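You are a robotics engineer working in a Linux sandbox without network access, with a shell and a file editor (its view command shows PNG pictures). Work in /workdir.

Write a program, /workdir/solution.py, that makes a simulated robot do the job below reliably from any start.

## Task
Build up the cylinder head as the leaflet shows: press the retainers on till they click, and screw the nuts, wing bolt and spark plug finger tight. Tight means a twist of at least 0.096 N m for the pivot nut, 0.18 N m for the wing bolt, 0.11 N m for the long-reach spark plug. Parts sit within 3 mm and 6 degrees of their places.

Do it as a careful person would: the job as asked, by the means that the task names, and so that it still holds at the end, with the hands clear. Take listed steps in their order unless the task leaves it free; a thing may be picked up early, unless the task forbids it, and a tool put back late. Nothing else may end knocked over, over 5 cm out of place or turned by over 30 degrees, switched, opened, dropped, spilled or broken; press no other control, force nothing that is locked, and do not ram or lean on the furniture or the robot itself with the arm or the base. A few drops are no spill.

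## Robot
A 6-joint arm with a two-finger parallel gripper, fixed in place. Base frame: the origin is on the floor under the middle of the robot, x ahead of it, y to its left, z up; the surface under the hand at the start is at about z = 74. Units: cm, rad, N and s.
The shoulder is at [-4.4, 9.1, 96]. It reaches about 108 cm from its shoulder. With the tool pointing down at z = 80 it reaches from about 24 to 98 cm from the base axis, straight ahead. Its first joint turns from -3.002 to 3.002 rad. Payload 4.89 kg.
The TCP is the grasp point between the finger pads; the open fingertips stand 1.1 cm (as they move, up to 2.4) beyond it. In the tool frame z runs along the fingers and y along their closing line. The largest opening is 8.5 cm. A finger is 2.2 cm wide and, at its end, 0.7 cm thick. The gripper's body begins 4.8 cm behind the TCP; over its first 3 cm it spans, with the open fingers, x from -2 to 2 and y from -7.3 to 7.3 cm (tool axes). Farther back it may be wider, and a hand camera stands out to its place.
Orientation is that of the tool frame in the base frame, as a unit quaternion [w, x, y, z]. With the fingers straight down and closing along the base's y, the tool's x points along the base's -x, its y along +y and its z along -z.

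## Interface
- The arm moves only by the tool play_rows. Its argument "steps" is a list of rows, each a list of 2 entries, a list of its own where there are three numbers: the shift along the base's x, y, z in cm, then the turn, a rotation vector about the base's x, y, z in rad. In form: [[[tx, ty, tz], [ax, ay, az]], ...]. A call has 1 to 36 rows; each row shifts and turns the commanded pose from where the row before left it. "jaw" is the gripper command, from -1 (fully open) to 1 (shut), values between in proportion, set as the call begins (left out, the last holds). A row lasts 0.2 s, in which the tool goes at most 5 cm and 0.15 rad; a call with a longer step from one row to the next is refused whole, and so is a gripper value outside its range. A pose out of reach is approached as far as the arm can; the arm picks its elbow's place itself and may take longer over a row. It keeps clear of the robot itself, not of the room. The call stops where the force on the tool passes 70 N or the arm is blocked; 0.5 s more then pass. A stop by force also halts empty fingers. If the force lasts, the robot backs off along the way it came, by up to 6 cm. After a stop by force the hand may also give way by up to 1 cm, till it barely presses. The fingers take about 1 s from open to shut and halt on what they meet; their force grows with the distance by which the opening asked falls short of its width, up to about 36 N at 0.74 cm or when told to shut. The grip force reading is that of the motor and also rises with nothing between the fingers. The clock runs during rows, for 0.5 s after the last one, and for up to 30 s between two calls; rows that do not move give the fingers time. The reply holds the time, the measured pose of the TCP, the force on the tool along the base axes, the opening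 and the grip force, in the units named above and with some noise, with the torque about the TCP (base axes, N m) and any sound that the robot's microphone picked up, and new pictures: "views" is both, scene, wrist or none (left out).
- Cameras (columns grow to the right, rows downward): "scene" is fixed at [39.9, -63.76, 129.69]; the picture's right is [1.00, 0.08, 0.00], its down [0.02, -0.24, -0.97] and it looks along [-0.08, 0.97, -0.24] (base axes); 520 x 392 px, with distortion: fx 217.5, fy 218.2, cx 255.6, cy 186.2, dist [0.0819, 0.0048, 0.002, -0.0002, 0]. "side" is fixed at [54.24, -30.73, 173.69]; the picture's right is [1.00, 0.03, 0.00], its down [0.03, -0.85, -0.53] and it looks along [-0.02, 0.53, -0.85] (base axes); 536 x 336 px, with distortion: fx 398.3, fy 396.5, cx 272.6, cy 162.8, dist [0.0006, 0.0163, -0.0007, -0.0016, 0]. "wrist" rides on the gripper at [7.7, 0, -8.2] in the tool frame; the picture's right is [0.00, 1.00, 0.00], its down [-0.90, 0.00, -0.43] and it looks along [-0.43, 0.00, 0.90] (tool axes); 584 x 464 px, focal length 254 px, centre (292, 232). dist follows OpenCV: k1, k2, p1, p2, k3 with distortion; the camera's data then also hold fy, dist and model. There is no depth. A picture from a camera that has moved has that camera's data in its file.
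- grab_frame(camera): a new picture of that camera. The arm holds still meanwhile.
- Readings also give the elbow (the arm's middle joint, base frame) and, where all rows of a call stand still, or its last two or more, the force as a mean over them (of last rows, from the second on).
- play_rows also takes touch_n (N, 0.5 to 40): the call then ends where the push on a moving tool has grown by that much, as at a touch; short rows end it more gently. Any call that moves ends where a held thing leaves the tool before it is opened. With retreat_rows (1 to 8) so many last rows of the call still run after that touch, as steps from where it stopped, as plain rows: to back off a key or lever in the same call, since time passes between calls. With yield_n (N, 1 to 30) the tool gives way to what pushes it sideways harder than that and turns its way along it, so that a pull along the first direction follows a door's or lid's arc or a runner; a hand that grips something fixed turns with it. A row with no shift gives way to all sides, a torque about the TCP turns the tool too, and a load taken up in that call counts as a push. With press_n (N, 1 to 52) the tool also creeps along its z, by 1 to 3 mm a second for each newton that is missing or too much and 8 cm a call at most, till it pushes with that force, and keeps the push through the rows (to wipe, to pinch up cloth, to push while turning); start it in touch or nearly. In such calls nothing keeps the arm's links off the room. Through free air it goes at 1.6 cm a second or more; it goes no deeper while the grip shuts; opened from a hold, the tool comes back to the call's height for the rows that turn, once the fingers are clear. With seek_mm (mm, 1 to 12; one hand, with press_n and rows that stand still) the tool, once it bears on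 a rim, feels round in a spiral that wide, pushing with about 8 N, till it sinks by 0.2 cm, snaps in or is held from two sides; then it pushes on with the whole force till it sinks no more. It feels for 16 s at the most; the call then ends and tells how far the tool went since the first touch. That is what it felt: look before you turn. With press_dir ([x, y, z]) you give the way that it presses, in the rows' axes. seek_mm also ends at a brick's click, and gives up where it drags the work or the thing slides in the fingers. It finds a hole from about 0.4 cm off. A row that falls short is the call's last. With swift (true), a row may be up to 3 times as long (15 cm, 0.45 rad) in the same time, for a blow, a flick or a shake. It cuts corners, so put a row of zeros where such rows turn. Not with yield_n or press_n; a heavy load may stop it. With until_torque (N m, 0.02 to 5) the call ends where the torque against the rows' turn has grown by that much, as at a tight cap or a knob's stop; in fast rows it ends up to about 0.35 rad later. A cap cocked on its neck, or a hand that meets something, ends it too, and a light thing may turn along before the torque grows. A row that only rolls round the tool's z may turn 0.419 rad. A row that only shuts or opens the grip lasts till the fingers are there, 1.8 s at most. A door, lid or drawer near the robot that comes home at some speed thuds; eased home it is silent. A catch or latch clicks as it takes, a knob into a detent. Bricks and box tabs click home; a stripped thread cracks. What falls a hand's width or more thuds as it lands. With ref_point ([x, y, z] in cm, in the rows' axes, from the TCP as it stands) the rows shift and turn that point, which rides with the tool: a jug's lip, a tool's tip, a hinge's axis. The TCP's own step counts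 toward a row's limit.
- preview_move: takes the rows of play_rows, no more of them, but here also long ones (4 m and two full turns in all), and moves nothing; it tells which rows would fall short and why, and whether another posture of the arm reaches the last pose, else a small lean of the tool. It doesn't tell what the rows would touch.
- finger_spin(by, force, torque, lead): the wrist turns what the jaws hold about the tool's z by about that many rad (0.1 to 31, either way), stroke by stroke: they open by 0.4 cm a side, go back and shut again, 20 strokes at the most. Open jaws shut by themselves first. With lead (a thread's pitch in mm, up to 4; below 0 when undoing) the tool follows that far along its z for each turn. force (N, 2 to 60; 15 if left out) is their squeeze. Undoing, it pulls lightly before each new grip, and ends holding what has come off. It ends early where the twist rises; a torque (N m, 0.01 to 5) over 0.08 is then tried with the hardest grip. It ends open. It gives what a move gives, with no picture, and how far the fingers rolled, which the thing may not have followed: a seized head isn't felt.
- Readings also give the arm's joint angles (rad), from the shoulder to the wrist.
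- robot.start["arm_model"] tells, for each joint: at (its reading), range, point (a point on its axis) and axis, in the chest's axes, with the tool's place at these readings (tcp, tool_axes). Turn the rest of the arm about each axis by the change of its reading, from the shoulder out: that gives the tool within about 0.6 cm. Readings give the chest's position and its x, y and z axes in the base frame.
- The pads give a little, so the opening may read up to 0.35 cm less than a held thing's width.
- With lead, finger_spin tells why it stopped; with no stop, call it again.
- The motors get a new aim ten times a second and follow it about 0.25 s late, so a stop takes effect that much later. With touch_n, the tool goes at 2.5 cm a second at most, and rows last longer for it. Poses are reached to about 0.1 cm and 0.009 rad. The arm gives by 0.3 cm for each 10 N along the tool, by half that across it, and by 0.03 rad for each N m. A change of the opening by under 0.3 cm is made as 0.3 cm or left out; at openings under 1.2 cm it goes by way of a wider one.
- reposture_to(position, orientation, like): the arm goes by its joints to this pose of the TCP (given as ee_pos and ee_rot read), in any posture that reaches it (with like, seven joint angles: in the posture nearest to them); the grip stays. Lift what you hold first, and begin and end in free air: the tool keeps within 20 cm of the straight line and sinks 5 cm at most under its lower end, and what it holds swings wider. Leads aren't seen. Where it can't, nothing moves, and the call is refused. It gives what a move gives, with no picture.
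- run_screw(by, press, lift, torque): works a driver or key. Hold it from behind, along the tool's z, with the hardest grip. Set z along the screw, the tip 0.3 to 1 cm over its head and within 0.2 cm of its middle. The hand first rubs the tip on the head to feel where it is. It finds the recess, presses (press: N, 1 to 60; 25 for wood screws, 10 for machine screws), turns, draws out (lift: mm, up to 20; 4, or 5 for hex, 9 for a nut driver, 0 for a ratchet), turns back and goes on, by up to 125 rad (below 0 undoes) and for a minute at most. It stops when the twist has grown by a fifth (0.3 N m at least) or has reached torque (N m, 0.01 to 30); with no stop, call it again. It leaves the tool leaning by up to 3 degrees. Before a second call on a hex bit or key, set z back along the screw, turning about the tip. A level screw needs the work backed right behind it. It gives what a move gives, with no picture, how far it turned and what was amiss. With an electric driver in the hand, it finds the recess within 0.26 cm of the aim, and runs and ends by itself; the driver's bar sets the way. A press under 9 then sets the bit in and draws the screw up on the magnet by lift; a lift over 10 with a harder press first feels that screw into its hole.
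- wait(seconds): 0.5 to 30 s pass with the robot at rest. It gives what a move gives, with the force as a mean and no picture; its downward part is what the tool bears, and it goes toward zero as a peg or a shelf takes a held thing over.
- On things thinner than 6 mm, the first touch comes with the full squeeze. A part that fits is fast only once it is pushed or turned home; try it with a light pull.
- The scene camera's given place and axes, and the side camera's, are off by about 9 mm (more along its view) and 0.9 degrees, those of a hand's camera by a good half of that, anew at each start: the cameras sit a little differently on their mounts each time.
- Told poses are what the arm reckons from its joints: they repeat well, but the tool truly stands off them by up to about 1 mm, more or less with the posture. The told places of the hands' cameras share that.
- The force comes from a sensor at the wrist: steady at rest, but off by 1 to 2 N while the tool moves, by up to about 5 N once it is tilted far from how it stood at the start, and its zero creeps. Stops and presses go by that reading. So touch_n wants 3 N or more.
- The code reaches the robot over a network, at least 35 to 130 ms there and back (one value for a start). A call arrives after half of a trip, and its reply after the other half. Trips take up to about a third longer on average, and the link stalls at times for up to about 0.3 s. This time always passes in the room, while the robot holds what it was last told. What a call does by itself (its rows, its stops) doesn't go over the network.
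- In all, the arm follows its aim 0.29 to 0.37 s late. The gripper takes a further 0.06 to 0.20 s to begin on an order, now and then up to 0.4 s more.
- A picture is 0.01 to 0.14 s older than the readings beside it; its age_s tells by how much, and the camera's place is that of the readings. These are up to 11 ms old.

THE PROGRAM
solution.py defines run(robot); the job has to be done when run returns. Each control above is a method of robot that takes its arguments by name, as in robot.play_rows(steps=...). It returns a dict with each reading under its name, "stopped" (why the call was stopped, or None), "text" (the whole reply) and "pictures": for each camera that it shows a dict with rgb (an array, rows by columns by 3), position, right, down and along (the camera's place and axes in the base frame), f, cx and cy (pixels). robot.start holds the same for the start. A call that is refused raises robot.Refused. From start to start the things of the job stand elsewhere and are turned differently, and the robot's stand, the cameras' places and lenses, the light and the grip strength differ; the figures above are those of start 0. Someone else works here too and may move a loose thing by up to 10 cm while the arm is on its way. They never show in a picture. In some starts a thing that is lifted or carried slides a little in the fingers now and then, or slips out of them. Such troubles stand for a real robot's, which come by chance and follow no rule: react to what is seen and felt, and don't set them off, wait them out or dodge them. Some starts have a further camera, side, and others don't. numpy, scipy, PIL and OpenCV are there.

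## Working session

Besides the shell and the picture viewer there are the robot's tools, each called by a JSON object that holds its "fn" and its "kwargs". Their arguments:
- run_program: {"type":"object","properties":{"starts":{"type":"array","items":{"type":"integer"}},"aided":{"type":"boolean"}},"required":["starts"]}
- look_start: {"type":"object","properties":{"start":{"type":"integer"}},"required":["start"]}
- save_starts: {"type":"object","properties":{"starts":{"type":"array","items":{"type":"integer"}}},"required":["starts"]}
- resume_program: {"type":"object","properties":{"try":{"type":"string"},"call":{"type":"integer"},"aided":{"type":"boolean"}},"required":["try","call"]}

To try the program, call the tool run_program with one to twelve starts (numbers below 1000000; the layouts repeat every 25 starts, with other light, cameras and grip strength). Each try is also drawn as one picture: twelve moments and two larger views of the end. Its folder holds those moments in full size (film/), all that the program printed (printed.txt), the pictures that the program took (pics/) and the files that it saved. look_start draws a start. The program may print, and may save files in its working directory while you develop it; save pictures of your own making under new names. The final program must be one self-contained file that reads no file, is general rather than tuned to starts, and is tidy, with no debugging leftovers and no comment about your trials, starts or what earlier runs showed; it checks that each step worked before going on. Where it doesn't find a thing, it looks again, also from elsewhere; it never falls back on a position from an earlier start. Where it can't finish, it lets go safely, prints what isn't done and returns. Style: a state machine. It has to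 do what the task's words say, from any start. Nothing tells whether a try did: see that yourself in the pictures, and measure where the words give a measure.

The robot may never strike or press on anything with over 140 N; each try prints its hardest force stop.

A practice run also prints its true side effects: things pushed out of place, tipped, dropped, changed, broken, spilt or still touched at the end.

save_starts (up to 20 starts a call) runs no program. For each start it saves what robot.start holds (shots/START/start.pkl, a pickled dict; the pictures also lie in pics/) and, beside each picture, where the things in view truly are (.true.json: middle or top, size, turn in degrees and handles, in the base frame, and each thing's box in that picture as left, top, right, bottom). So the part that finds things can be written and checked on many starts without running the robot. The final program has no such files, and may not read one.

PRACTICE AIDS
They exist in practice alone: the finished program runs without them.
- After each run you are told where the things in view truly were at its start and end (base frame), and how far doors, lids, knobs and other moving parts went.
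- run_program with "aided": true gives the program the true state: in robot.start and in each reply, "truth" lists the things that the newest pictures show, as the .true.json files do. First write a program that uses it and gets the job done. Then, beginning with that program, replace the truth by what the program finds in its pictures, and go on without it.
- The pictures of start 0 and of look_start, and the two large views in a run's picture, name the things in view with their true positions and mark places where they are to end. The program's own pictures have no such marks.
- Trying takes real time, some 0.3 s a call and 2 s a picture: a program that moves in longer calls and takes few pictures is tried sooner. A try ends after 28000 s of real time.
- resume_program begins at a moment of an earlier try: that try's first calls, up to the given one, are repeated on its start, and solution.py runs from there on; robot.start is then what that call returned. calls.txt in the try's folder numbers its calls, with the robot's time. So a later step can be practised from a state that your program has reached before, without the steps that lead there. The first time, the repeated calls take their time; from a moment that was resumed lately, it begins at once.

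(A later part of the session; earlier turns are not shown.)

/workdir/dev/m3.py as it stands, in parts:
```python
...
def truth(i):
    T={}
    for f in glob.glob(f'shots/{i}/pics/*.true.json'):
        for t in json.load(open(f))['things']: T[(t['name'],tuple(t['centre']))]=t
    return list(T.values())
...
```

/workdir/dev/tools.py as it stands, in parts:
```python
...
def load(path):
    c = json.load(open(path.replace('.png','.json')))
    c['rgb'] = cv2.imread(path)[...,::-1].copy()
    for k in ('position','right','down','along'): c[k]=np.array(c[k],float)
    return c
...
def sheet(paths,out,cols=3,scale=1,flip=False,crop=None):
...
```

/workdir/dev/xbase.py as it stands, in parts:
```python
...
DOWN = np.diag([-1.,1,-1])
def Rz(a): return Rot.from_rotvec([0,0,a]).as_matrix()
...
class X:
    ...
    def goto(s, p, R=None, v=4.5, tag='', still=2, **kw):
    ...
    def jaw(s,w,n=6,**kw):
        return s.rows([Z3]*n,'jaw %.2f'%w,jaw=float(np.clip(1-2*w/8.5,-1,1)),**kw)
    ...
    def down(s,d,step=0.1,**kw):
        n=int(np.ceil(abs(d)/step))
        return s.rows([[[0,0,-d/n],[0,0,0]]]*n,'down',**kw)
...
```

```bash
cd /workdir && cat dev/ba.py && cat dev/m3.py dev/m4.py && cat dev/x7.py && cat dev/pr.sh
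```

```text
import sys; sys.path.insert(0,'dev')
from tools import *
from scipy.spatial.transform import Rotation as Rot
from scipy.optimize import least_squares
def camR(c):
    M=np.array([c['right'],c['down'],c['along']]).T
    u,_,vt=np.linalg.svd(M); return u@vt
def corrected(c,x):
    R=camR(c); d=dict(c)
    d['position']=c['position']+R@x[:3]
    R2=R@Rot.from_rotvec(x[3:6]).as_matrix()
    d['right'],d['down'],d['along']=R2.T
    if len(x)>6: d['f']=c['f']*(1+x[6])
    return d
def rays(c,uv,k1=0):
    n=(uv-[c['cx']-0.5,c['cy']-0.5])/c['f']
    n=n*(1+k1*(n**2).sum(1,keepdims=True))
    d=c['along']+n[:,:1]*c['right']+n[:,1:]*c['down']
    return d/np.linalg.norm(d,axis=1,keepdims=True)
def epi(a,b,ua,ub,k1=0):
    ra,rb=rays(a,ua,k1),rays(b,ub,k1)
    t=b['position']-a['position']; t/=np.linalg.norm(t)
    na=np.cross(t,ra); nb=np.cross(t,rb)
    return 254*(na*rb).sum(1)/np.sqrt((na**2).sum(1)+(nb**2).sum(1))
def calib(paths,extra=False):
    C=[load(p) for p in paths]
    sift=cv2.SIFT_create(contrastThreshold=0.015,enable_precise_upscale=True)
    F=[]
    for c in C:
        g=cv2.cvtColor(c['rgb'],cv2.COLOR_RGB2GRAY)
        m=np.full(g.shape,255,np.uint8); m[285:,:215]=0; m[285:,370:]=0
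        k,d=sift.detectAndCompute(g,m); F.append((np.array([p.pt for p in k]),d))
    M=[]
    bf=cv2.BFMatcher()
    for i in range(len(C)):
        for j in range(i):
            if np.linalg.norm(C[i]['position']-C[j]['position'])<3: continue
            m=[a for a,b in bf.knnMatch(F[i][1],F[j][1],k=2) if a.distance<0.7*b.distance]
            if len(m)<8: continue
            ua=F[i][0][[a.queryIdx for a in m]]; ub=F[j][0][[a.trainIdx for a in m]]
            ok=abs(epi(C[i],C[j],ua,ub))<10
            if ok.sum()>8: M.append((i,j,ua[ok],ub[ok]))
    def res(x):
        D=[corrected(c,x) for c in C]
        return np.concatenate([epi(D[i],D[j],a,b,x[7] if len(x)>7 else 0) for i,j,a,b in M])
    x=np.zeros(8 if extra else 6)
    for s in (3,1,0.4):
        r=least_squares(res,x,loss='cauchy',f_scale=s,x_scale=[1,1,1,.02,.02,.02,.01,.01][:len(x)]); x=r.x
    e=res(x)
    print(len(M),len(e),np.round(x,4),'med',np.median(abs(e)),'before',np.median(abs(res(x*0))))
    return x
if __name__=='__main__':
    P=sorted(glob.glob(sys.argv[1]+'/pics/*wrist.png'))
    calib(P); calib(P,True); calib(P[13:]); calib(P[13:],True)
from tools import *
def truth(i):
    T={}
    for f in glob.glob(f'shots/{i}/pics/*.true.json'):
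        for t in json.load(open(f))['things']: T[(t['name'],tuple(t['centre']))]=t
    return list(T.values())
if __name__=='__main__':
  img=np.full((900,1300,3),255,np.uint8)
  col={'gr':(0,160,0),'pu':(255,0,0),'ro':(0,180,220),'co':(0,100,200),'re':(0,0,255),'sp':(0,0,0),'pi':(130,130,130),'wi':(200,0,200),'lo':(200,200,0),'cy':(0,0,0)}
  for i in range(25):
    T=truth(i)
    rods=[t for t in T if t['name']=='push rod']
    a=np.radians(rods[0]['yaw']+90); Rm=np.array([[np.cos(a),-np.sin(a)],[np.sin(a),np.cos(a)]])
    q=[Rm.T@np.array(t['centre'][:2]) for t in rods]; r1=max(q,key=lambda v:v[1])
    g=[t for t in T if t['name'].startswith('cork')][0]; gq=Rm.T@np.array(g['centre'][:2])
    cv=[t for t in T if t['name'].startswith('red')][0]; cq=Rm.T@np.array(cv['centre'][:2])
    s=pickle.load(open(f'shots/{i}/start.pkl','rb'))
    print(i,'yaw',rods[0]['yaw']+90,'rod1',np.round(r1,1),'gasket',np.round(gq-r1,1),g['yaw']-rods[0]['yaw'],'cover',np.round(cq-r1,1),'ee',np.round(Rm.T@s['ee_pos'][:2]-r1,0),'rmax %.0f rmin %.0f'%(max(np.hypot(*t['centre'][:2]) for t in T if t['name'][:2]!='cy'),min(np.hypot(*t['centre'][:2]) for t in T)))
    for t in T:
        v=Rm.T@np.array(t['centre'][:2])-r1
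        P=(int(800-v[1]*10),int(300-v[0]*10))
        cv2.circle(img,P,4,col[t['name'][:2]],-1)
  for k in range(-60,80,10):
    cv2.line(img,(800-k*10,0),(800-k*10,900),(220,220,220)); cv2.line(img,(0,300-k*10),(1300,300-k*10),(220,220,220))
  cv2.imwrite('/tmp/b.png',img)
from ba import *
x=np.array([-0.3824,-0.2573,0.7706,0.0088,0.0070,0.0001])
def L(r,n): return corrected(load(f'runs/{r}/pics/{n:03d}_wrist.png'),x)
def ortho(c,O,ang,rx,ry,S,gain=1.0):
    a=np.radians(ang); e1=np.array([np.cos(a),np.sin(a),0]); e2=np.array([-np.sin(a),np.cos(a),0])
    X,Y=np.meshgrid(np.arange(-rx,rx,1/S),np.arange(ry,-ry,-1/S))
    uv=(proj(c,np.array(O)+X[...,None]*e1+Y[...,None]*e2)-0.5).astype(np.float32)
    im=np.clip(cv2.remap(c['rgb'],uv[...,0],uv[...,1],cv2.INTER_CUBIC)*gain,0,255).astype(np.uint8)
    for k in range(-int(rx),int(rx)+1):
        for j in range(-int(ry),int(ry)+1):
            cv2.drawMarker(im,(int((k+rx)*S),int((ry-j)*S)),(0,255,0) if k or j else (0,255,255),cv2.MARKER_CROSS,5)
    return im
if __name__=='__main__':
  r='013_start1'
  A=[ortho(L(r,284),[79.8,-23,74.5],-96,6,2.5,70),ortho(L(r,286),[78.6,-62.1,75.0],164,6,2.5,70)]
  B=[ortho(L(r,287),[78.6,-62.1,75.0],164,6,2.5,70),ortho(L('011_start1',209),[64.6,-39.4,75.4],186,6,2.5,70)]
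  Cc=[ortho(L(r,281),[81.6,6.3,82.1],118,6,6,70),ortho(L(r,276),[64,1,75.7],90,6,6,70)]
  cv2.imwrite('/tmp/a.png',np.vstack([np.hstack(A),np.hstack(B),np.hstack(Cc)])[...,::-1])
def run(robot):
    x=X(robot)
    H=np.array([71.05,-19.97,74])
    x.jaw(8.5)
    x.goto([64,-10,102],DOWN)
    x.lookat([64,1,75.7],18,[0,0,-1],[0,1,0])
    x.lookat([64,1,75.7],18,[0.7,0,-1],[0,1,0])
    x.lookat([64,1,75.7],20,[0,-0.7,-1],[1,0,0])
    x.goto(x.p+[0,0,10])
    x.lookat([81.6,6.3,82],18,[0.1,0,-1],[0,1,0])
    x.lookat([81.6,6.3,80],20,[1,0,-0.8],[0,1,0])
    x.goto(x.p+[0,0,15])
    x.lookat([80,-23,75],26,[0,-0.3,-1],[1,0,0])
    x.goto([70,-40,105],DOWN)
    x.lookat([78.6,-62.1,75],17,[0.35,-0.3,-1],[0.3,1,0])
    x.lookat([78.6,-62.1,75],17,[0.8,-0.3,-1],[0.3,1,0])
    x.goto([70,-40,105],DOWN)
    R=Rz(np.pi/2)@DOWN
    x.goto([59,1,100],R,jaw=1-2*2.2/8.5)
    x.goto([59.05,1,80],R,views='wrist')
    x.goto([59.05,1,75.3+2.44],R,v=0.3,touch_n=4)
    x.jaw(0,views='wrist')
    x.goto([59.05,1,80],R,v=1,views='both')
    x.truth('gasket')
    x.goto([59.05,1,98],R)
    T=H+[-4.95,0,0]
    x.goto([T[0],T[1],98],R,views='wrist')
    x.truth('gasket')
    x.goto(T+[0,0,11.5+2.44],R,v=1,touch_n=4,views='wrist')
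    x.down(1.5,0.05,touch_n=4,views='wrist')
    x.truth('gasket')
    x.jaw(1.4)
    x.truth('gasket')
    x.goto(x.p+[0,0,10],v=1,views='wrist')
    x.truth('gasket')
#!/bin/bash
# short print of the newest (or given) run
d=${1:-$(ls -d runs/* | tail -1)}
sed 's/ | STOP.*//; s/gripper_force/gf/; s/wrist_force/F/; s/mean force/mF/; s/ee_pos: //; s/the force on the tool changed by as much as was asked; the commanded pose now lies on the row.s line, as far along as the tool got/TOUCH/; s/torque/T/; s/width/w/' $d/printed.txt
```

View /workdir/start0/pics/000_wrist.png

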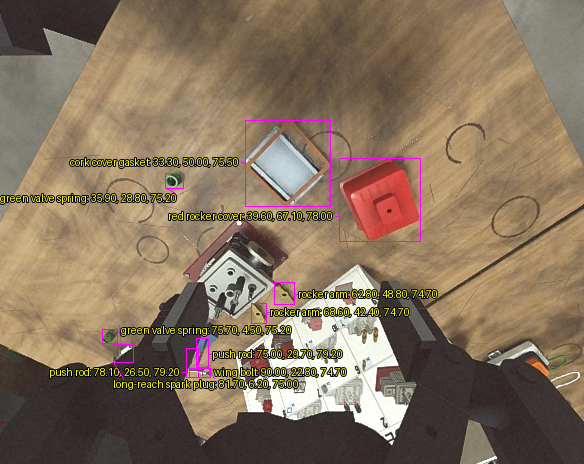

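View /workdir/start0/pics/000_scene.png

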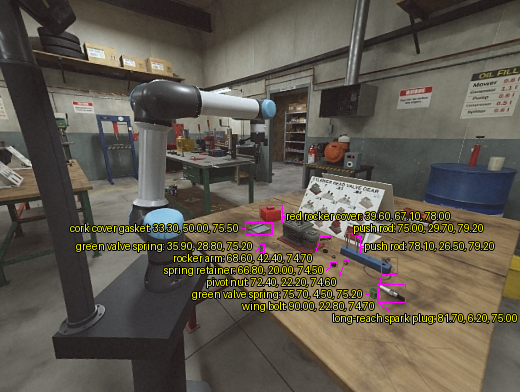

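```bash
cd /workdir && cat > dev/lay.py <<'EOF'
import sys; sys.path.insert(0,'dev')
from m3 import *
SH={'green':'spring','push':'rod','rocker':'rocker','cork':'gasket','red':'cover','spring':'retainer','pivot':'nut','wing':'bolt','long-reach':'plug','cylinder':'leaflet'}
def kind(t): return SH.get(t['name'].split()[0],t['name'])
def layout(i):
    T=truth(i%25)
    rods=[t for t in T if t['name']=='push rod']
    a=np.radians(rods[0]['yaw']+90); Rm=np.array([[np.cos(a),-np.sin(a)],[np.sin(a),np.cos(a)]])
    q=[Rm.T@np.array(t['centre'][:2]) for t in rods]; r1=max(q,key=lambda v:v[1])
    H=Rm@(r1-[8,-22])
    return T,H,a,Rm
if __name__=='__main__':
    for i in range(25):
        T,H,a,Rm=layout(i)
        s=f'{i} H({H[0]:.0f},{H[1]:.0f}) {np.degrees(a):.0f}: '
        for t in sorted(T,key=kind):
            k=kind(t)
            if k in('rod','gasket','leaflet'): continue
            v=Rm.T@(np.array(t['centre'][:2])-H)
            s+=f"{k[:3]}({v[0]:.0f},{v[1]:.0f}"+(f",{(t['yaw']-np.degrees(a)+180)%360-180:.0f}" if k in('bolt','plug','rocker') else '')+') '
        print(s)
    print(T[0])
EOF
python3 dev/lay.py; python3 - <<'EOF'
import pickle
s=pickle.load(open('/workdir/shots/1/start.pkl','rb'))
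print(s.keys()); print(s['arm_model']); print({k:v for k,v in s.items() if k not in('pictures','arm_model','text')})
print({k:v for k,v in s['pictures']['wrist'].items() if k!='rgb'})
EOF
```

```text
0 H(54,40) 45: bol(14,-37,132) cov(9,29) nut(1,-20) nut(1,-25) plu(-4,-43,177) ret(-5,-23) ret(2,-15) roc(13,0,-96) roc(12,-8,68) spr(-9,-40) spr(-20,5) 
1 H(71,-20) 0: bol(9,-3,-6) cov(11,26) nut(-9,-38) nut(1,-19) plu(8,-42,-106) ret(-20,-10) ret(16,-25) roc(-6,-19,96) roc(15,-35,4) spr(-11,-13) spr(-10,-26) 
2 H(61,-5) 0: bol(-3,-54,-139) cov(16,29) nut(-10,-27) nut(-24,-14) plu(-15,-41,-77) ret(-8,-17) ret(-3,-33) roc(-16,-12,118) roc(0,-19,93) spr(18,-38) spr(12,0) 
3 H(61,-10) 0: bol(-17,-39,-150) cov(12,24) nut(-13,1) nut(-2,-29) plu(7,-5,-175) ret(-7,-45) ret(-18,-6) roc(-19,-28,-180) roc(14,-37,-139) spr(-21,5) spr(-10,-12) 
4 H(43,50) 45: bol(-1,-18,80) cov(8,19) nut(-6,-44) nut(20,-32) plu(4,-29,-10) ret(-11,-24) ret(-2,-30) roc(-2,-38,20) roc(-15,-13,-148) spr(15,5) spr(9,-15) 
5 H(47,47) 45: bol(18,-20,179) cov(9,34) nut(-3,-36) nut(3,-17) plu(-8,-37,-18) ret(13,-17) ret(-9,-18) roc(13,1,-5) roc(15,-8,-11) spr(-12,-6) spr(-15,10) 
6 H(54,47) 45: bol(-7,-21,-108) cov(10,17) nut(0,-15) nut(-21,-39) plu(-18,-32,83) ret(15,-11) ret(18,-32) roc(-12,-1,-41) roc(16,-44,119) spr(-3,-29) spr(-3,-44) 
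7 H(54,54) 45: bol(-24,-24,179) cov(8,17) nut(17,-16) nut(-11,-7) plu(-18,-21,14) ret(-12,0) ret(12,-12) roc(12,2,27) roc(-5,-32,-153) spr(-7,-16) spr(-0,-16) 
8 H(61,-10) 0: bol(14,1,33) cov(10,26) nut(-9,-22) nut(-13,-24) plu(-1,-38,23) ret(-2,-21) ret(16,-22) roc(14,-44,-31) roc(-16,4,10) spr(-20,-4) spr(14,-38) 
9 H(61,0) 0: bol(-3,-28,-3) cov(10,24) nut(-5,-37) nut(-12,-25) plu(1,-31,87) ret(5,-48) ret(14,-17) roc(-15,3,-170) roc(13,-11,82) spr(11,8) spr(4,12) 
10 H(61,-5) 0: bol(-1,-24,6) cov(8,22) nut(-17,-10) nut(-6,-22) plu(-9,-12,31) ret(23,-32) ret(15,-30) roc(9,-16,-71) roc(-23,-12,-34) spr(-17,-25) spr(17,-35) 
11 H(61,-10) 0: bol(-0,-50,151) cov(9,16) nut(-6,-18) nut(7,-15) plu(-17,-17,24) ret(22,-27) ret(13,-20) roc(21,-39,-121) roc(14,-7,-60) spr(-4,-28) spr(-25,-33) 
12 H(54,47) 45: bol(-17,-15,45) cov(7,29) nut(11,-22) nut(-7,-52) plu(-3,-29,-31) ret(12,-2) ret(-14,-44) roc(4,-36,26) roc(-5,-44,-48) spr(14,-10) spr(-10,-0) 
13 H(61,40) 45: bol(13,-14,-44) cov(-18,2) nut(13,-31) nut(-3,-38) plu(-12,-12,143) ret(-10,-46) ret(-12,-37) roc(13,11,-19) roc(-19,-19,-33) spr(-7,-26) spr(-20,-10) 
14 H(43,50) 45: bol(17,11,-31) cov(14,32) nut(15,-8) nut(15,-32) plu(-3,-52,-34) ret(-2,-34) ret(-14,-16) roc(-19,-3,-178) roc(1,-51,-37) spr(-6,-25) spr(-23,-11) 
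15 H(61,-10) 0: bol(-12,-42,52) cov(9,20) nut(2,-41) nut(2,-16) plu(-19,-32,52) ret(12,-1) ret(16,-38) roc(-10,-7,-139) roc(-6,-34,-43) spr(13,7) spr(-19,3) 
16 H(50,43) 45: bol(-10,-9,-25) cov(12,29) nut(-25,-4) nut(4,-19) plu(-7,-44,-91) ret(13,-23) ret(-7,-27) roc(-14,-44,70) roc(-13,8,-146) spr(2,-31) spr(9,-11) 
17 H(50,50) 45: bol(-5,-36,25) cov(17,19) nut(11,-8) nut(-12,-2) plu(4,-18,-176) ret(-32,-13) ret(1,-21) roc(6,12,-147) roc(-19,-15,87) spr(-19,-22) spr(-8,-22) 
18 H(54,47) 45: bol(13,-25,152) cov(9,21) nut(-5,-19) nut(-12,-24) plu(-17,-44,-17) ret(13,-44) ret(-27,-13) roc(15,-4,-36) roc(-0,-33,113) spr(-11,2) spr(-24,-7) 
19 H(61,40) 45: bol(-22,-19,-3) cov(10,20) nut(14,-29) nut(15,3) plu(2,-38,-175) ret(-6,-37) ret(-2,-30) roc(-14,4,-74) roc(-2,-24,161) spr(-23,-34) spr(14,-36) 
20 H(61,5) 0: bol(-19,-27,89) cov(12,14) nut(11,-15) nut(4,-24) plu(-5,-30,174) ret(-21,-20) ret(-12,-2) roc(14,-8,46) roc(-9,-17,-142) spr(-6,-38) spr(16,-19) 
21 H(50,43) 45: bol(-20,-16,-119) cov(17,22) nut(21,-41) nut(-9,-18) plu(-8,-14,44) ret(8,-18) ret(-14,-40) roc(-1,-17,-167) roc(-3,-38,27) spr(1,-29) spr(-14,-32) 
22 H(47,47) 45: bol(-10,-13,164) cov(11,19) nut(2,-16) nut(11,-13) plu(-20,-30,-167) ret(-13,-33) ret(-4,-33) roc(-18,-3,-120) roc(-22,-18,-137) spr(16,-23) spr(-3,-20) 
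23 H(61,-15) 0: bol(-16,-20,-16) cov(11,26) nut(5,-16) nut(16,-12) plu(12,-28,-25) ret(-8,-25) ret(-20,-36) roc(18,-39,-78) roc(-7,-35,-101) spr(-7,-43) spr(-2,-20) 
24 H(50,50) 45: bol(25,-34,-7) cov(10,20) nut(4,-50) nut(-15,-7) plu(-6,-17,-130) ret(17,-29) ret(-29,-25) roc(14,-10,-5) roc(-14,-41,98) spr(-4,-36) spr(-13,-1) 
{'name': 'green valve spring', 'centre': [72.4, 21.8, 75.2], 'size': [2.3, 2.2, 2.4], 'yaw': 36.0, 'tilt': 0, 'foot_top_z': [74.0, 76.4], 'box': [336, 166, 344, 174]}
dict_keys(['stopped', 'text', 't', 'ee_pos', 'ee_rot', 'wrist_force', 'torque', 'width', 'gripper_force', 'joint angles', 'elbow', 'chest position', 'chest axes', 'pictures', 'arm_model'])
{'at': [-0.77807, -0.05847, 0.0, 1.76784, 1.70972, 1.57219, -0.77911], 'range': [[-2.96706, 2.96706], [-1.65806, 1.95477], [0.0, 0.0], [0.03491, 2.86234], [-1.15192, 4.76475], [-2.96706, 2.96706], [-3.05433, 3.05433]], 'point': [[6.0, 0.0, 0.0], [15.69, 9.83, 0.0], [15.69, 9.83, 0.0], [4.72, 2.24, 42.43], [32.37, -25.01, 37.01], [41.29, -15.96, 37.01], [48.4, -23.0, 27.02]], 'axis': [[0.0, 0.0, 1.0], [0.702, 0.7122, 0.0], [0.0, 0.0, 0.0], [0.702, 0.7122, 0.0], [-0.702, -0.7122, 0.0], [-0.7122, 0.702, -0.0004], [-0.0007, -0.0013, -1.0]], 'slides': [False, False, False, False, False, False, False], 'tcp': [48.39, -23.01, 12.81], 'tool_axes': [[-1.0, -0.001, 0.0007], [-0.001, 1.0, -0.0013], [-0.0007, -0.0013, -1.0]]}
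{'stopped': None, 't': 0.0, 'ee_pos': [48.41, -23.0, 108.82], 'ee_rot': [0.0, -0.001, 1.0, -0.001], 'wrist_force': [0.0, 0.0, 0.0], 'torque': [0.0, 0.0, 0.0], 'width': 8.52, 'gripper_force': 0.0, 'joint angles': [-0.778, -0.059, 0.0, 1.768, 1.71, 1.573, -0.778], 'elbow': [4.71, 2.2, 138.41], 'chest position': [-0.0, -0.01, 96.0], 'chest axes': [[1.0, 0.0004, 0.0], [-0.0004, 1.0, 0.0], [0.0, 0.0, 1.0]]}
{'position': array([ 40.75, -23.01, 116.96]), 'right': array([-6.e-04,  1.e+00, -1.e-03]), 'down': array([0.9025, 0.0011, 0.4306]), 'along': array([ 4.306e-01, -6.000e-04, -9.025e-01]), 'f': 253.9, 'cx': 292.0, 'cy': 232.0, 'age_s': 0.03}
```

```bash
cd /workdir && grep -n -i "spin\|rolled" runs/012_start1/printed.txt runs/011_start1/printed.txt | cut -c1-700 | head; cat runs/012_start1/calls.txt | tail -15 | cut -c1-200; ls runs/012_start1
```

```text
runs/012_start1/printed.txt:42:spin t: 452.2 | ee_pos: [71.04, -17.36, 92.49] | wrist_force: [-0.1, -0.1, 0.0] | mean force: [0.03, -0.27, 0.23] | torque: [0.01, -0.04, 0.02] | width: 2.92 | gripper_force: 0.1 | fingers rolled: 18.85 | strokes: 7 | STOP None
runs/012_start1/printed.txt:46:spin t: 515.5 | ee_pos: [71.03, -17.38, 92.2] | wrist_force: [0.6, 0.0, 0.8] | mean force: [0.39, 0.18, 0.67] | torque: [0.0, 0.07, 0.01] | width: 2.92 | gripper_force: 0.1 | fingers rolled: 15.708 | strokes: 6 | STOP None
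runs/012_start1/printed.txt:50:spin t: 562.0 | ee_pos: [71.02, -17.38, 92.13] | wrist_force: [0.3, -0.1, 1.0] | mean force: [0.19, -0.18, 0.93] | torque: [0.02, 0.03, 0.02] | width: 2.92 | gripper_force: 0.0 | fingers rolled: 6.65 | strokes: 5 | stopped: the twist at the wrist rose to the torque asked for | STOP the twist at the wrist rose to the torque asked for
runs/012_start1/printed.txt:54:spin t: 575.5 | ee_pos: [71.01, -17.38, 92.13] | wrist_force: [0.1, 0.6, 1.1] | mean force: [0.1, 0.59, 1.15] | torque: [-0.08, 0.0, 0.01] | width: 2.6 | gripper_force: 0.1 | fingers rolled: 0.017 | strokes: 2 | stopped: the twist at the wrist rose to the torque asked for | STOP the twist at the wrist rose to the torque asked for
210 379.4 s play_rows
211 381.6 s play_rows
212 383.2 s play_rows
213 384.1 s play_rows
214 387.0 s play_rows
215 387.9 s play_rows
216 452.2 s finger_spin
217 453.1 s play_rows
218 515.5 s finger_spin
219 516.5 s play_rows
220 562.0 s finger_spin
221 563.0 s play_rows
222 575.5 s finger_spin
223 576.4 s play_rows
224 578.0 s play_rows
calls.txt
film
film.png
pics
printed.txt
solution.py
```

```bash
cd /workdir && python3 - <<'EOF'
import sys; sys.path.insert(0,'dev')
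from lay import *
T,H,a,Rm=layout(15)
print(H,a)
for t in T: print(kind(t),t['centre'],t['yaw'],t['tilt'],t['size'],t['foot_top_z'])
import pickle
print(pickle.load(open('shots/15/start.pkl','rb'))['ee_pos'])
EOF
```

```text
[ 61. -10.] 0.0
spring [73.6, -3.2, 75.2] 50.0 0 [2.3, 2.2, 2.4] [74.0, 76.4]
rod [69.0, -32.0, 79.2] -90.0 0 [0.6, 0.6, 10.5] [74.0, 84.5]
rocker [50.9, -16.8, 74.7] -139.0 0 [1.9, 6.3, 1.4] [74.0, 75.4]
spring [42.4, -7.0, 75.2] -125.0 0 [2.3, 2.2, 2.4] [74.0, 76.4]
rod [69.0, -36.5, 79.2] -90.0 0 [0.6, 0.6, 10.5] [74.0, 84.5]
rocker [55.1, -43.5, 74.7] -43.0 0 [1.9, 6.3, 1.4] [74.0, 75.4]
gasket [54.0, 11.0, 75.5] -90.0 0 [11.5, 10.7, 0.3] [75.4, 75.7]
cover [70.4, 9.5, 78.0] -146.0 0 [11.4, 10.6, 8.1] [74.0, 82.1]
retainer [73.4, -11.3, 74.5] 62.0 0 [2.4, 2.3, 1.1] [74.0, 75.1]
nut [62.9, -50.6, 74.6] -153.0 0 [1.7, 2.0, 1.2] [74.0, 75.2]
retainer [77.0, -48.4, 74.5] -159.0 0 [2.4, 2.3, 1.1] [74.0, 75.1]
nut [63.3, -25.6, 74.6] -125.0 0 [1.7, 2.0, 1.2] [74.0, 75.2]
bolt [49.4, -52.4, 74.7] 52.0 85 [3.6, 1.8, 9.7] [73.4, 76.0]
plug [41.7, -42.1, 75.0] 52.0 90 [2.4, 2.1, 8.1] [74.0, 76.1]
leaflet [90.9, -12.0, 87.3] -90.0 0 [42.0, 19.3, 26.5] [74.0, 100.5]
[53.8, -13.82, 106.97]
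```

```bash
cd /workdir && python3 - <<'EOF'
import sys; sys.path.insert(0,'dev')
from tools import *
sheet([f'runs/005_start1/pics/{n:03d}_wrist.png' for n in (19,21,23,25,27,29)],'/tmp/a.png',3)
EOF
```

```text
[ WARN:0@0.053] global loadsave.cpp:275 findDecoder imread_('runs/005_start1/pics/029_wrist.png'): can't open/read file: check file path/integrity
Traceback (most recent call last):
  File "<stdin>", line 3, in <module>
  File "/workdir/dev/tools.py", line 28, in sheet
    im=cv2.resize(im,None,fx=scale,fy=scale,interpolation=cv2.INTER_CUBIC)
cv2.error: OpenCV(4.12.0) /io/opencv/modules/imgproc/src/resize.cpp:4208: error: (-215:Assertion failed) !ssize.empty() in function 'resize'
```

View /tmp/a.png

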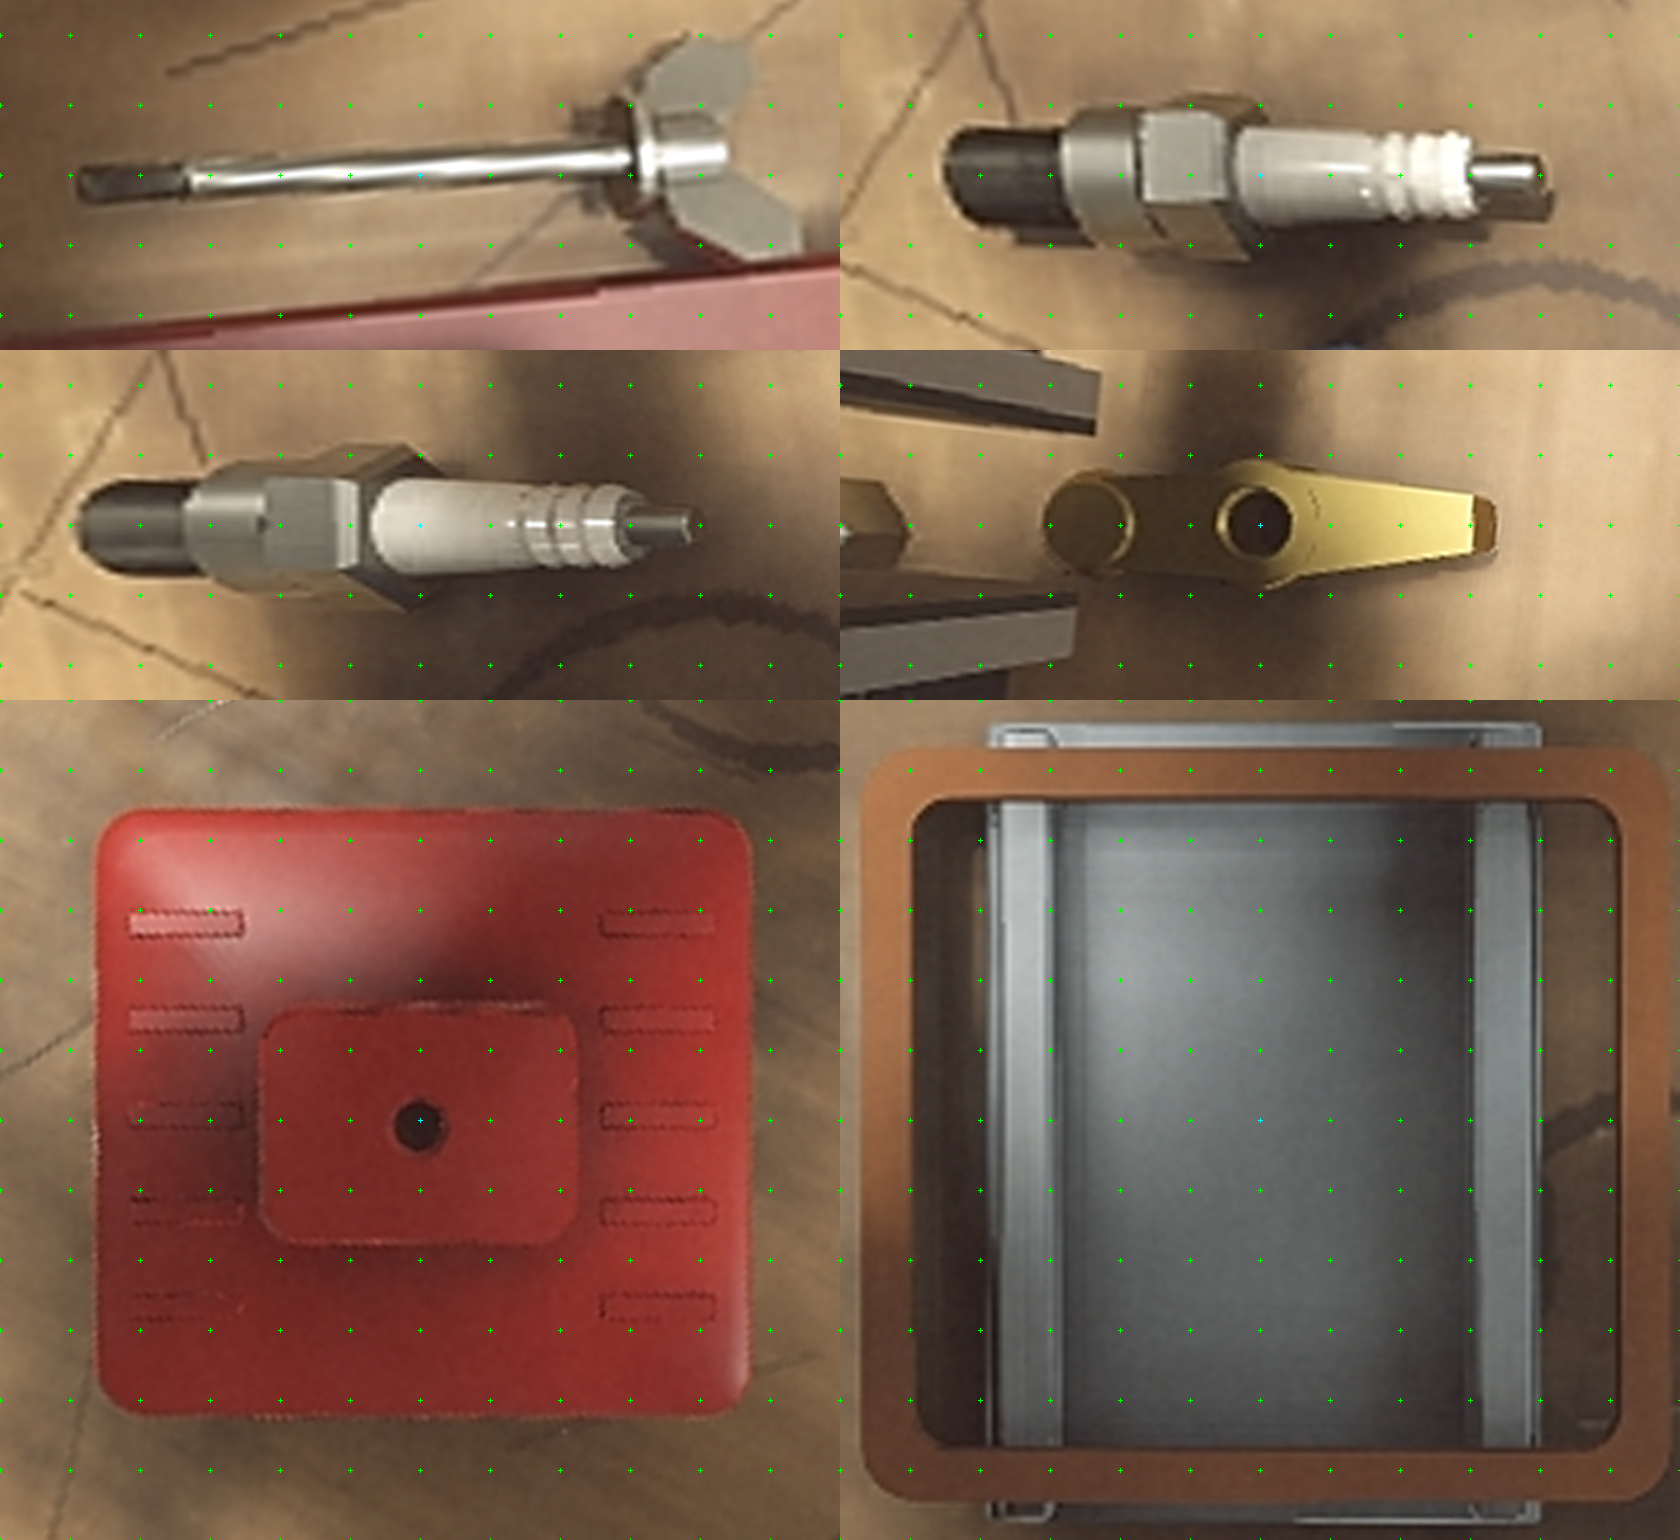

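```bash
cd /workdir && python3 - <<'EOF'
import sys; sys.path.insert(0,'dev')
from lay import *
print([ (i,t['tilt'],t['foot_top_z'],t['centre'][2]) for i in range(25) for t in layout(i)[0] if kind(t)=='bolt'])
print([ (i,t['tilt'],t['foot_top_z'],t['centre'][2]) for i in range(25) for t in layout(i)[0] if kind(t)=='plug'])
print(set((kind(t),t['tilt']) for i in range(25) for t in layout(i)[0]))
EOF
cat > dev/x8.py <<'EOF'
def Ry(a): return Rot.from_rotvec([0,a,0]).as_matrix()
def lean(az,lam):
    e=np.array([np.cos(az),np.sin(az),0]); up=np.array([0,0,1.])
    z=-np.cos(lam)*up+np.sin(lam)*e; xx=np.cos(lam)*e+np.sin(lam)*up
    return np.array([xx,np.cross(z,xx),z]).T
def run(robot):
    x=X(robot)
    H=np.array([61.05,-9.97,74])
    R=Rz(np.pi/2)@DOWN
    x.goto([49,11,100],R,jaw=1-2*2.2/8.5)
    x.goto([49.05,11,80],R)
    x.goto([49.05,11,75.3+2.44],R,v=0.3,touch_n=4)
    x.jaw(0)
    x.goto([49.05,11,80],R,v=1)
    x.goto([49.05,11,98],R)
    T=H+[-4.95,0,0]
    x.goto([T[0],T[1],98],R)
    x.goto(T+[0,0,11.5+2.44],R,v=1,touch_n=4)
    x.down(1.5,0.05,touch_n=4)
    x.jaw(1.4)
    x.goto(x.p+[0,0,14],v=2)
    x.truth('gasket')
    a=np.radians(-146+180)
    R=Rz(a)@DOWN
    x.goto([70.4,9.5,102],R,jaw=1-2*5.5/8.5)
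    x.goto([70.4,9.5,74+6.9+2.33],R,v=1.5,touch_n=5,views='wrist')
    x.jaw(0,views='wrist')
    x.goto([70.4,9.5,103],R,v=2,views='wrist')
    x.truth('cover')
    R=Rz(np.pi/2)@DOWN
    x.goto([H[0],H[1],103],R,views='both')
    x.truth('cover')
    x.goto(H+[0,0,11.5+6.9+2.33],R,v=1,touch_n=4,views='wrist')
    x.down(2,0.06,touch_n=5,views='wrist')
    x.jaw(5.5)
    x.goto(x.p+[0,0,10],v=2)
    x.truth('cover')
EOF
cat dev/xbase.py dev/x8.py > solution.py
```

```text
[(0, 85, [73.4, 76.0], 74.7), (1, 85, [72.6, 76.7], 74.7), (2, 85, [73.4, 76.0], 74.7), (3, 85, [73.4, 76.0], 74.7), (4, 85, [73.4, 76.0], 74.7), (5, 85, [73.4, 76.0], 74.7), (6, 85, [73.4, 76.0], 74.7), (7, 85, [73.4, 76.0], 74.7), (8, 85, [73.4, 76.0], 74.7), (9, 85, [72.7, 76.7], 74.7), (10, 85, [73.4, 76.0], 74.7), (11, 85, [73.4, 76.0], 74.7), (12, 85, [73.4, 76.0], 74.7), (13, 85, [73.4, 76.0], 74.7), (14, 85, [73.4, 76.0], 74.7), (15, 85, [73.4, 76.0], 74.7), (16, 85, [73.4, 76.0], 74.7), (17, 85, [73.4, 76.0], 74.7), (18, 85, [73.4, 76.0], 74.7), (19, 85, [73.4, 76.0], 74.7), (20, 85, [73.4, 76.0], 74.7), (21, 85, [73.4, 76.0], 74.7), (22, 85, [72.6, 76.7], 74.7), (23, 85, [73.4, 76.0], 74.7), (24, 85, [73.4, 76.0], 74.7)]
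[(0, 90, [74.0, 76.1], 75.0), (1, 90, [74.0, 76.1], 75.0), (2, 90, [74.0, 76.1], 75.0), (3, 90, [74.8, 76.9], 75.8), (4, 90, [74.0, 76.1], 75.0), (5, 90, [74.0, 76.1], 75.0), (6, 90, [74.0, 76.1], 75.0), (7, 90, [74.0, 76.1], 75.0), (8, 90, [74.0, 76.1], 75.0), (9, 105, [73.1, 77.5], 75.3), (10, 90, [73.5, 76.6], 75.0), (11, 90, [74.0, 76.1], 75.0), (12, 90, [74.0, 76.1], 75.0), (13, 90, [74.0, 76.1], 75.0), (14, 90, [74.0, 76.1], 75.0), (15, 90, [74.0, 76.1], 75.0), (16, 90, [74.0, 76.1], 75.0), (17, 90, [73.5, 76.6], 75.0), (18, 90, [74.0, 76.1], 75.0), (19, 90, [74.0, 76.1], 75.0), (20, 90, [74.0, 76.1], 75.0), (21, 90, [73.5, 76.6], 75.0), (22, 90, [74.0, 76.1], 75.0), (23, 90, [74.0, 76.1], 75.0), (24, 90, [74.0, 76.1], 75.0)]
{('cover', 0), ('plug', 90), ('leaflet', 0), ('nut', 0), ('plug', 105), ('rocker', 0), ('bolt', 85), ('rod', 0), ('retainer', 0), ('spring', 0), ('gasket', 0)}
```

{"fn": "run_program", "kwargs": {"starts": [15], "aided": true}}

```text
start 15: the program ran to its end; ended at 69 s after 24 calls; force stops 0; side effects: none; picture: runs/014_start15/film.png
truly, at the start (base frame, cm): green valve spring middle [73.6, -3.2, 75.2], turned 50.0 degrees; push rod middle [69.0, -32.0, 79.2], turned -90.0 degrees; rocker arm middle [50.9, -16.8, 74.7], turned -139.0 degrees; green valve spring middle [42.4, -7.0, 75.2], turned -125.0 degrees; push rod middle [69.0, -36.5, 79.2], turned -90.0 degrees; rocker arm middle [55.1, -43.5, 74.7], turned -43.0 degrees; cork cover gasket middle [54.0, 11.0, 75.5], turned -90.0 degrees; red rocker cover middle [70.4, 9.5, 78.0], turned -146.0 degrees; spring retainer middle [73.4, -11.3, 74.5], turned 62.0 degrees; pivot nut middle [62.9, -50.6, 74.6], turned -153.0 degrees; spring retainer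 middle [77.0, -48.4, 74.5], turned -159.0 degrees; pivot nut middle [63.3, -25.6, 74.6], turned -125.0 degrees; wing bolt middle [49.4, -52.4, 74.7], turned 52.0 degrees; long-reach spark plug middle [41.7, -42.1, 75.0], turned 52.0 degrees; cylinder head leaflet middle [90.9, -12.0, 87.3], turned -90.0 degrees
truly, at the end (base frame, cm): green valve spring middle [73.6, -3.2, 75.2], turned 50.0 degrees; push rod middle [69.0, -32.0, 79.2], turned -90.0 degrees; rocker arm middle [50.9, -16.8, 74.7], turned -139.0 degrees; green valve spring middle [42.4, -7.0, 75.2], turned -125.0 degrees; push rod middle [69.0, -36.5, 79.2], turned -90.0 degrees; rocker arm middle [55.1, -43.5, 74.7], turned -43.0 degrees; cork cover gasket middle [52.9, 11.3, 75.5], turned -95.0 degrees; red rocker cover middle [74.2, 16.9, 78.0], turned -146.0 degrees; spring retainer middle [73.4, -11.3, 74.5], turned 62.0 degrees; pivot nut middle [62.9, -50.6, 74.6], turned -153.0 degrees; spring retainer middle [77.0, -48.4, 74.5], turned -159.0 degrees; pivot nut middle [63.3, -25.6, 74.6], turned -125.0 degrees; wing bolt middle [49.4, -52.4, 74.7], turned 52.0 degrees; long-reach spark plug middle [41.7, -42.1, 75.0], turned 52.0 degrees; cylinder head leaflet middle [90.9, -12.0, 87.3], turned -90.0 degrees
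 75.5] -95.0 0
 t: 32.5 | ee_pos: [70.41, 9.51, 102.06] | wrist_force: [0.0, -0.1, 0.6] | mean force: [0.54, 0.28, 0.17] | torque: [0.0, 0.0, 0.0] | width: 5.54 | gripper_force: 0.1 | STOP None
 t: 41.3 | ee_pos: [70.41, 9.5, 83.19] | wrist_force: [0.3, -0.4, 0.4] | mean force: [0.36, -0.22, 0.36] | torque: [0.04, 0.05, 0.01] | width: 5.54 | gripper_force: 0.1 | STOP None
jaw 0.00 t: 44.2 | ee_pos: [70.41, 9.5, 83.2] | wrist_force: [0.5, -0.2, 0.7] | mean force: [0.37, -0.29, 0.44] | torque: [0.01, 0.07, 0.01] | width: 0.0 | gripper_force: 21.7 | STOP None
 t: 47.3 | ee_pos: [70.34, 9.48, 102.98] | wrist_force: [0.6, 0.1, -0.7] | mean force: [0.5, 0.01, -0.32] | torque: [-0.02, 0.1, -0.01] | width: 0.0 | gripper_force: 22.2 | STOP None
 t: 48.1 | ee_pos: [70.35, 9.48, 102.97] | wrist_force: [0.7, 0.1, -0.4] | mean force: [0.72, -0.09, -0.63] | torque: [-0.02, 0.11, 0.0] | width: 0.0 | gripper_force: 21.8 | STOP None
TRUTH cork cover gasket [52.9, 11.3, 75.5] -95.0 0
TRUTH red rocker cover [74.2, 16.9, 78.0] -146.0 0
 t: 50.6 | ee_pos: [61.09, -9.97, 102.99] | wrist_force: [0.5, 0.2, 0.0] | mean force: [0.16, -0.3, -0.09] | torque: [-0.04, 0.08, 0.0] | width: 0.0 | gripper_force: 21.7 | STOP None
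 t: 51.5 | ee_pos: [61.09, -9.97, 102.99] | wrist_force: [0.5, 0.2, -0.2] | mean force: [0.46, 0.27, -0.08] | torque: [-0.03, 0.08, 0.0] | width: 0.0 | gripper_force: 22.1 | STOP None
TRUTH cork cover gasket [52.9, 11.3, 75.5] -95.0 0
TRUTH red rocker cover [74.2, 16.9, 78.0] -146.0 0
 t: 56.0 | ee_pos: [61.08, -9.97, 94.72] | wrist_force: [0.2, -0.2, 0.5] | mean force: [0.19, -0.08, 0.45] | torque: [0.01, 0.02, 0.0] | width: 0.0 | gripper_force: 21.3 | STOP None
down t: 63.5 | ee_pos: [61.1, -10.0, 92.72] | wrist_force: [0.5, -0.3, 0.4] | torque: [0.04, 0.09, 0.01] | width: 0.0 | gripper_force: 21.9 | STOP None
jaw 5.50 t: 66.2 | ee_pos: [61.1, -10.0, 92.72] | wrist_force: [0.4, -0.2, 0.4] | mean force: [0.38, -0.11, 0.54] | torque: [0.03, 0.08, 0.0] | width: 5.54 | gripper_force: 0.1 | STOP None
 t: 68.3 | ee_pos: [61.02, -9.98, 102.65] | wrist_force: [0.4, -0.4, -0.4] | mean force: [0.17, -0.14, -0.22] | torque: [0.05, 0.07, -0.01] | width: 5.54 | gripper_force: 0.0 | STOP None
 t: 69.2 | ee_pos: [61.02, -9.98, 102.64] | wrist_force: [0.3, -0.3, -0.4] | mean force: [0.42, -0.25, -0.59] | torque: [0.03, 0.06, -0.01] | width: 5.54 | gripper_force: 0.0 | STOP None
TRUTH cork cover gasket [52.9, 11.3, 75.5] -95.0 0
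TRUTH red rocker cover [74.2, 16.9, 78.0] -146.0 0
```

```bash
cd /workdir && bash dev/pr.sh | head -14 | cut -c1-200; python3 - <<'EOF'
import sys; sys.path.insert(0,'dev')
from lay import *
for i in (3,9,1,22):
    T,H,a,Rm=layout(i)
    for t in T:
        if kind(t) in('plug','bolt'): print(i,kind(t),np.round(Rm.T@(np.array(t['centre'][:2])-H),1),t['centre'],t['yaw']-np.degrees(a),t['tilt'])
EOF
```

```text
 t: 3.5 | [48.99, 11.0, 100.02] | F: [0.6, -0.3, 0.2] | mF: [0.63, 0.11, 0.06] | T: [0.03, 0.08, 0.01] | w: 2.23 | gf: 0.0
 t: 5.5 | [49.03, 11.01, 80.03] | F: [0.5, -0.1, 0.0] | mF: [0.93, -0.3, -0.37] | T: [0.01, 0.08, 0.02] | w: 2.23 | gf: 0.1
 t: 8.2 | [49.08, 10.97, 77.71] | F: [0.7, -0.6, 0.6] | mF: [0.57, -0.67, 0.48] | T: [0.09, 0.1, 0.0] | w: 2.23 | gf: 0.1
jaw 0.00 t: 10.5 | [49.07, 10.98, 77.71] | F: [0.1, -0.1, 0.1] | mF: [0.09, -0.43, 0.2] | T: [-0.01, -0.01, 0.01] | w: 0.65 | gf: 26.3
 t: 12.2 | [49.03, 11.01, 79.98] | F: [0.1, -0.2, -0.5] | mF: [0.07, -0.11, -0.31] | T: [0.02, 0.03, 0.0] | w: 0.65 | gf: 26.5
 t: 13.5 | [48.98, 11.0, 94.15] | F: [0.5, -0.4, -0.5] | T: [0.06, 0.07, -0.02] | w: 0.0 | gf: 20.6 | stopped in row 5: the held thing left the tool; the commanded pose is now the measured one
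 t: 15.6 | [56.04, -10.0, 98.05] | F: [-0.3, 0.1, 0.2] | mF: [0.16, -0.54, 0.35] | T: [-0.03, -0.03, 0.0] | w: 0.0 | gf: 20.5
 t: 20.8 | [56.15, -9.97, 87.87] | F: [0.7, -0.2, 0.6] | mF: [0.49, -0.24, 0.43] | T: [0.03, 0.11, 0.0] | w: 0.0 | gf: 20.3
down t: 24.3 | [56.18, -9.97, 87.28] | F: [0.8, -0.1, 0.2] | T: [0.01, 0.14, 0.02] | w: 0.0 | gf: 19.9 | stopped in row 15: TOUCH
jaw 1.40 t: 26.6 | [56.19, -9.97, 87.28] | F: [0.5, 0.0, 0.3] | mF: [0.34, -0.12, 0.2] | T: [-0.02, 0.08, 0.0] | w: 1.4 | gf: 0.1
 t: 29.1 | [56.18, -9.97, 101.25] | F: [0.2, -0.2, -0.7] | mF: [0.02, -0.06, -0.37] | T: [0.02, 0.04, -0.01] | w: 1.4 | gf: 0.0
 t: 30.0 | [56.18, -9.97, 101.24] | F: [0.0, -0.2, -0.5] | mF: [0.11, -0.18, -0.59] | T: [0.01, 0.01, 0.0] | w: 1.4 | gf: 0.0
TRUTH cork cover gasket [52.9, 11.3, 75.5] -95.0 0
 t: 32.5 | [70.41, 9.51, 102.06] | F: [0.0, -0.1, 0.6] | mF: [0.54, 0.28, 0.17] | T: [0.0, 0.0, 0.0] | w: 5.54 | gf: 0.1
3 bolt [-16.8 -39.3] [44.2, -49.3, 74.7] -150.0 85
3 plug [ 6.9 -4.7] [67.9, -14.7, 75.8] -175.0 90
9 bolt [ -2.8 -27.7] [58.2, -27.7, 74.7] -3.0 85
9 plug [  1.3 -30.6] [62.3, -30.6, 75.3] 87.0 105
1 bolt [ 8.8 -3. ] [79.8, -23.0, 74.7] -6.0 85
1 plug [  7.6 -42.1] [78.6, -62.1, 75.0] -106.0 90
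22 bolt [ -9.7 -12.7] [48.8, 30.8, 74.7] -196.0 85
22 plug [-20.4 -29.6] [53.2, 11.3, 75.0] -167.0 90
```

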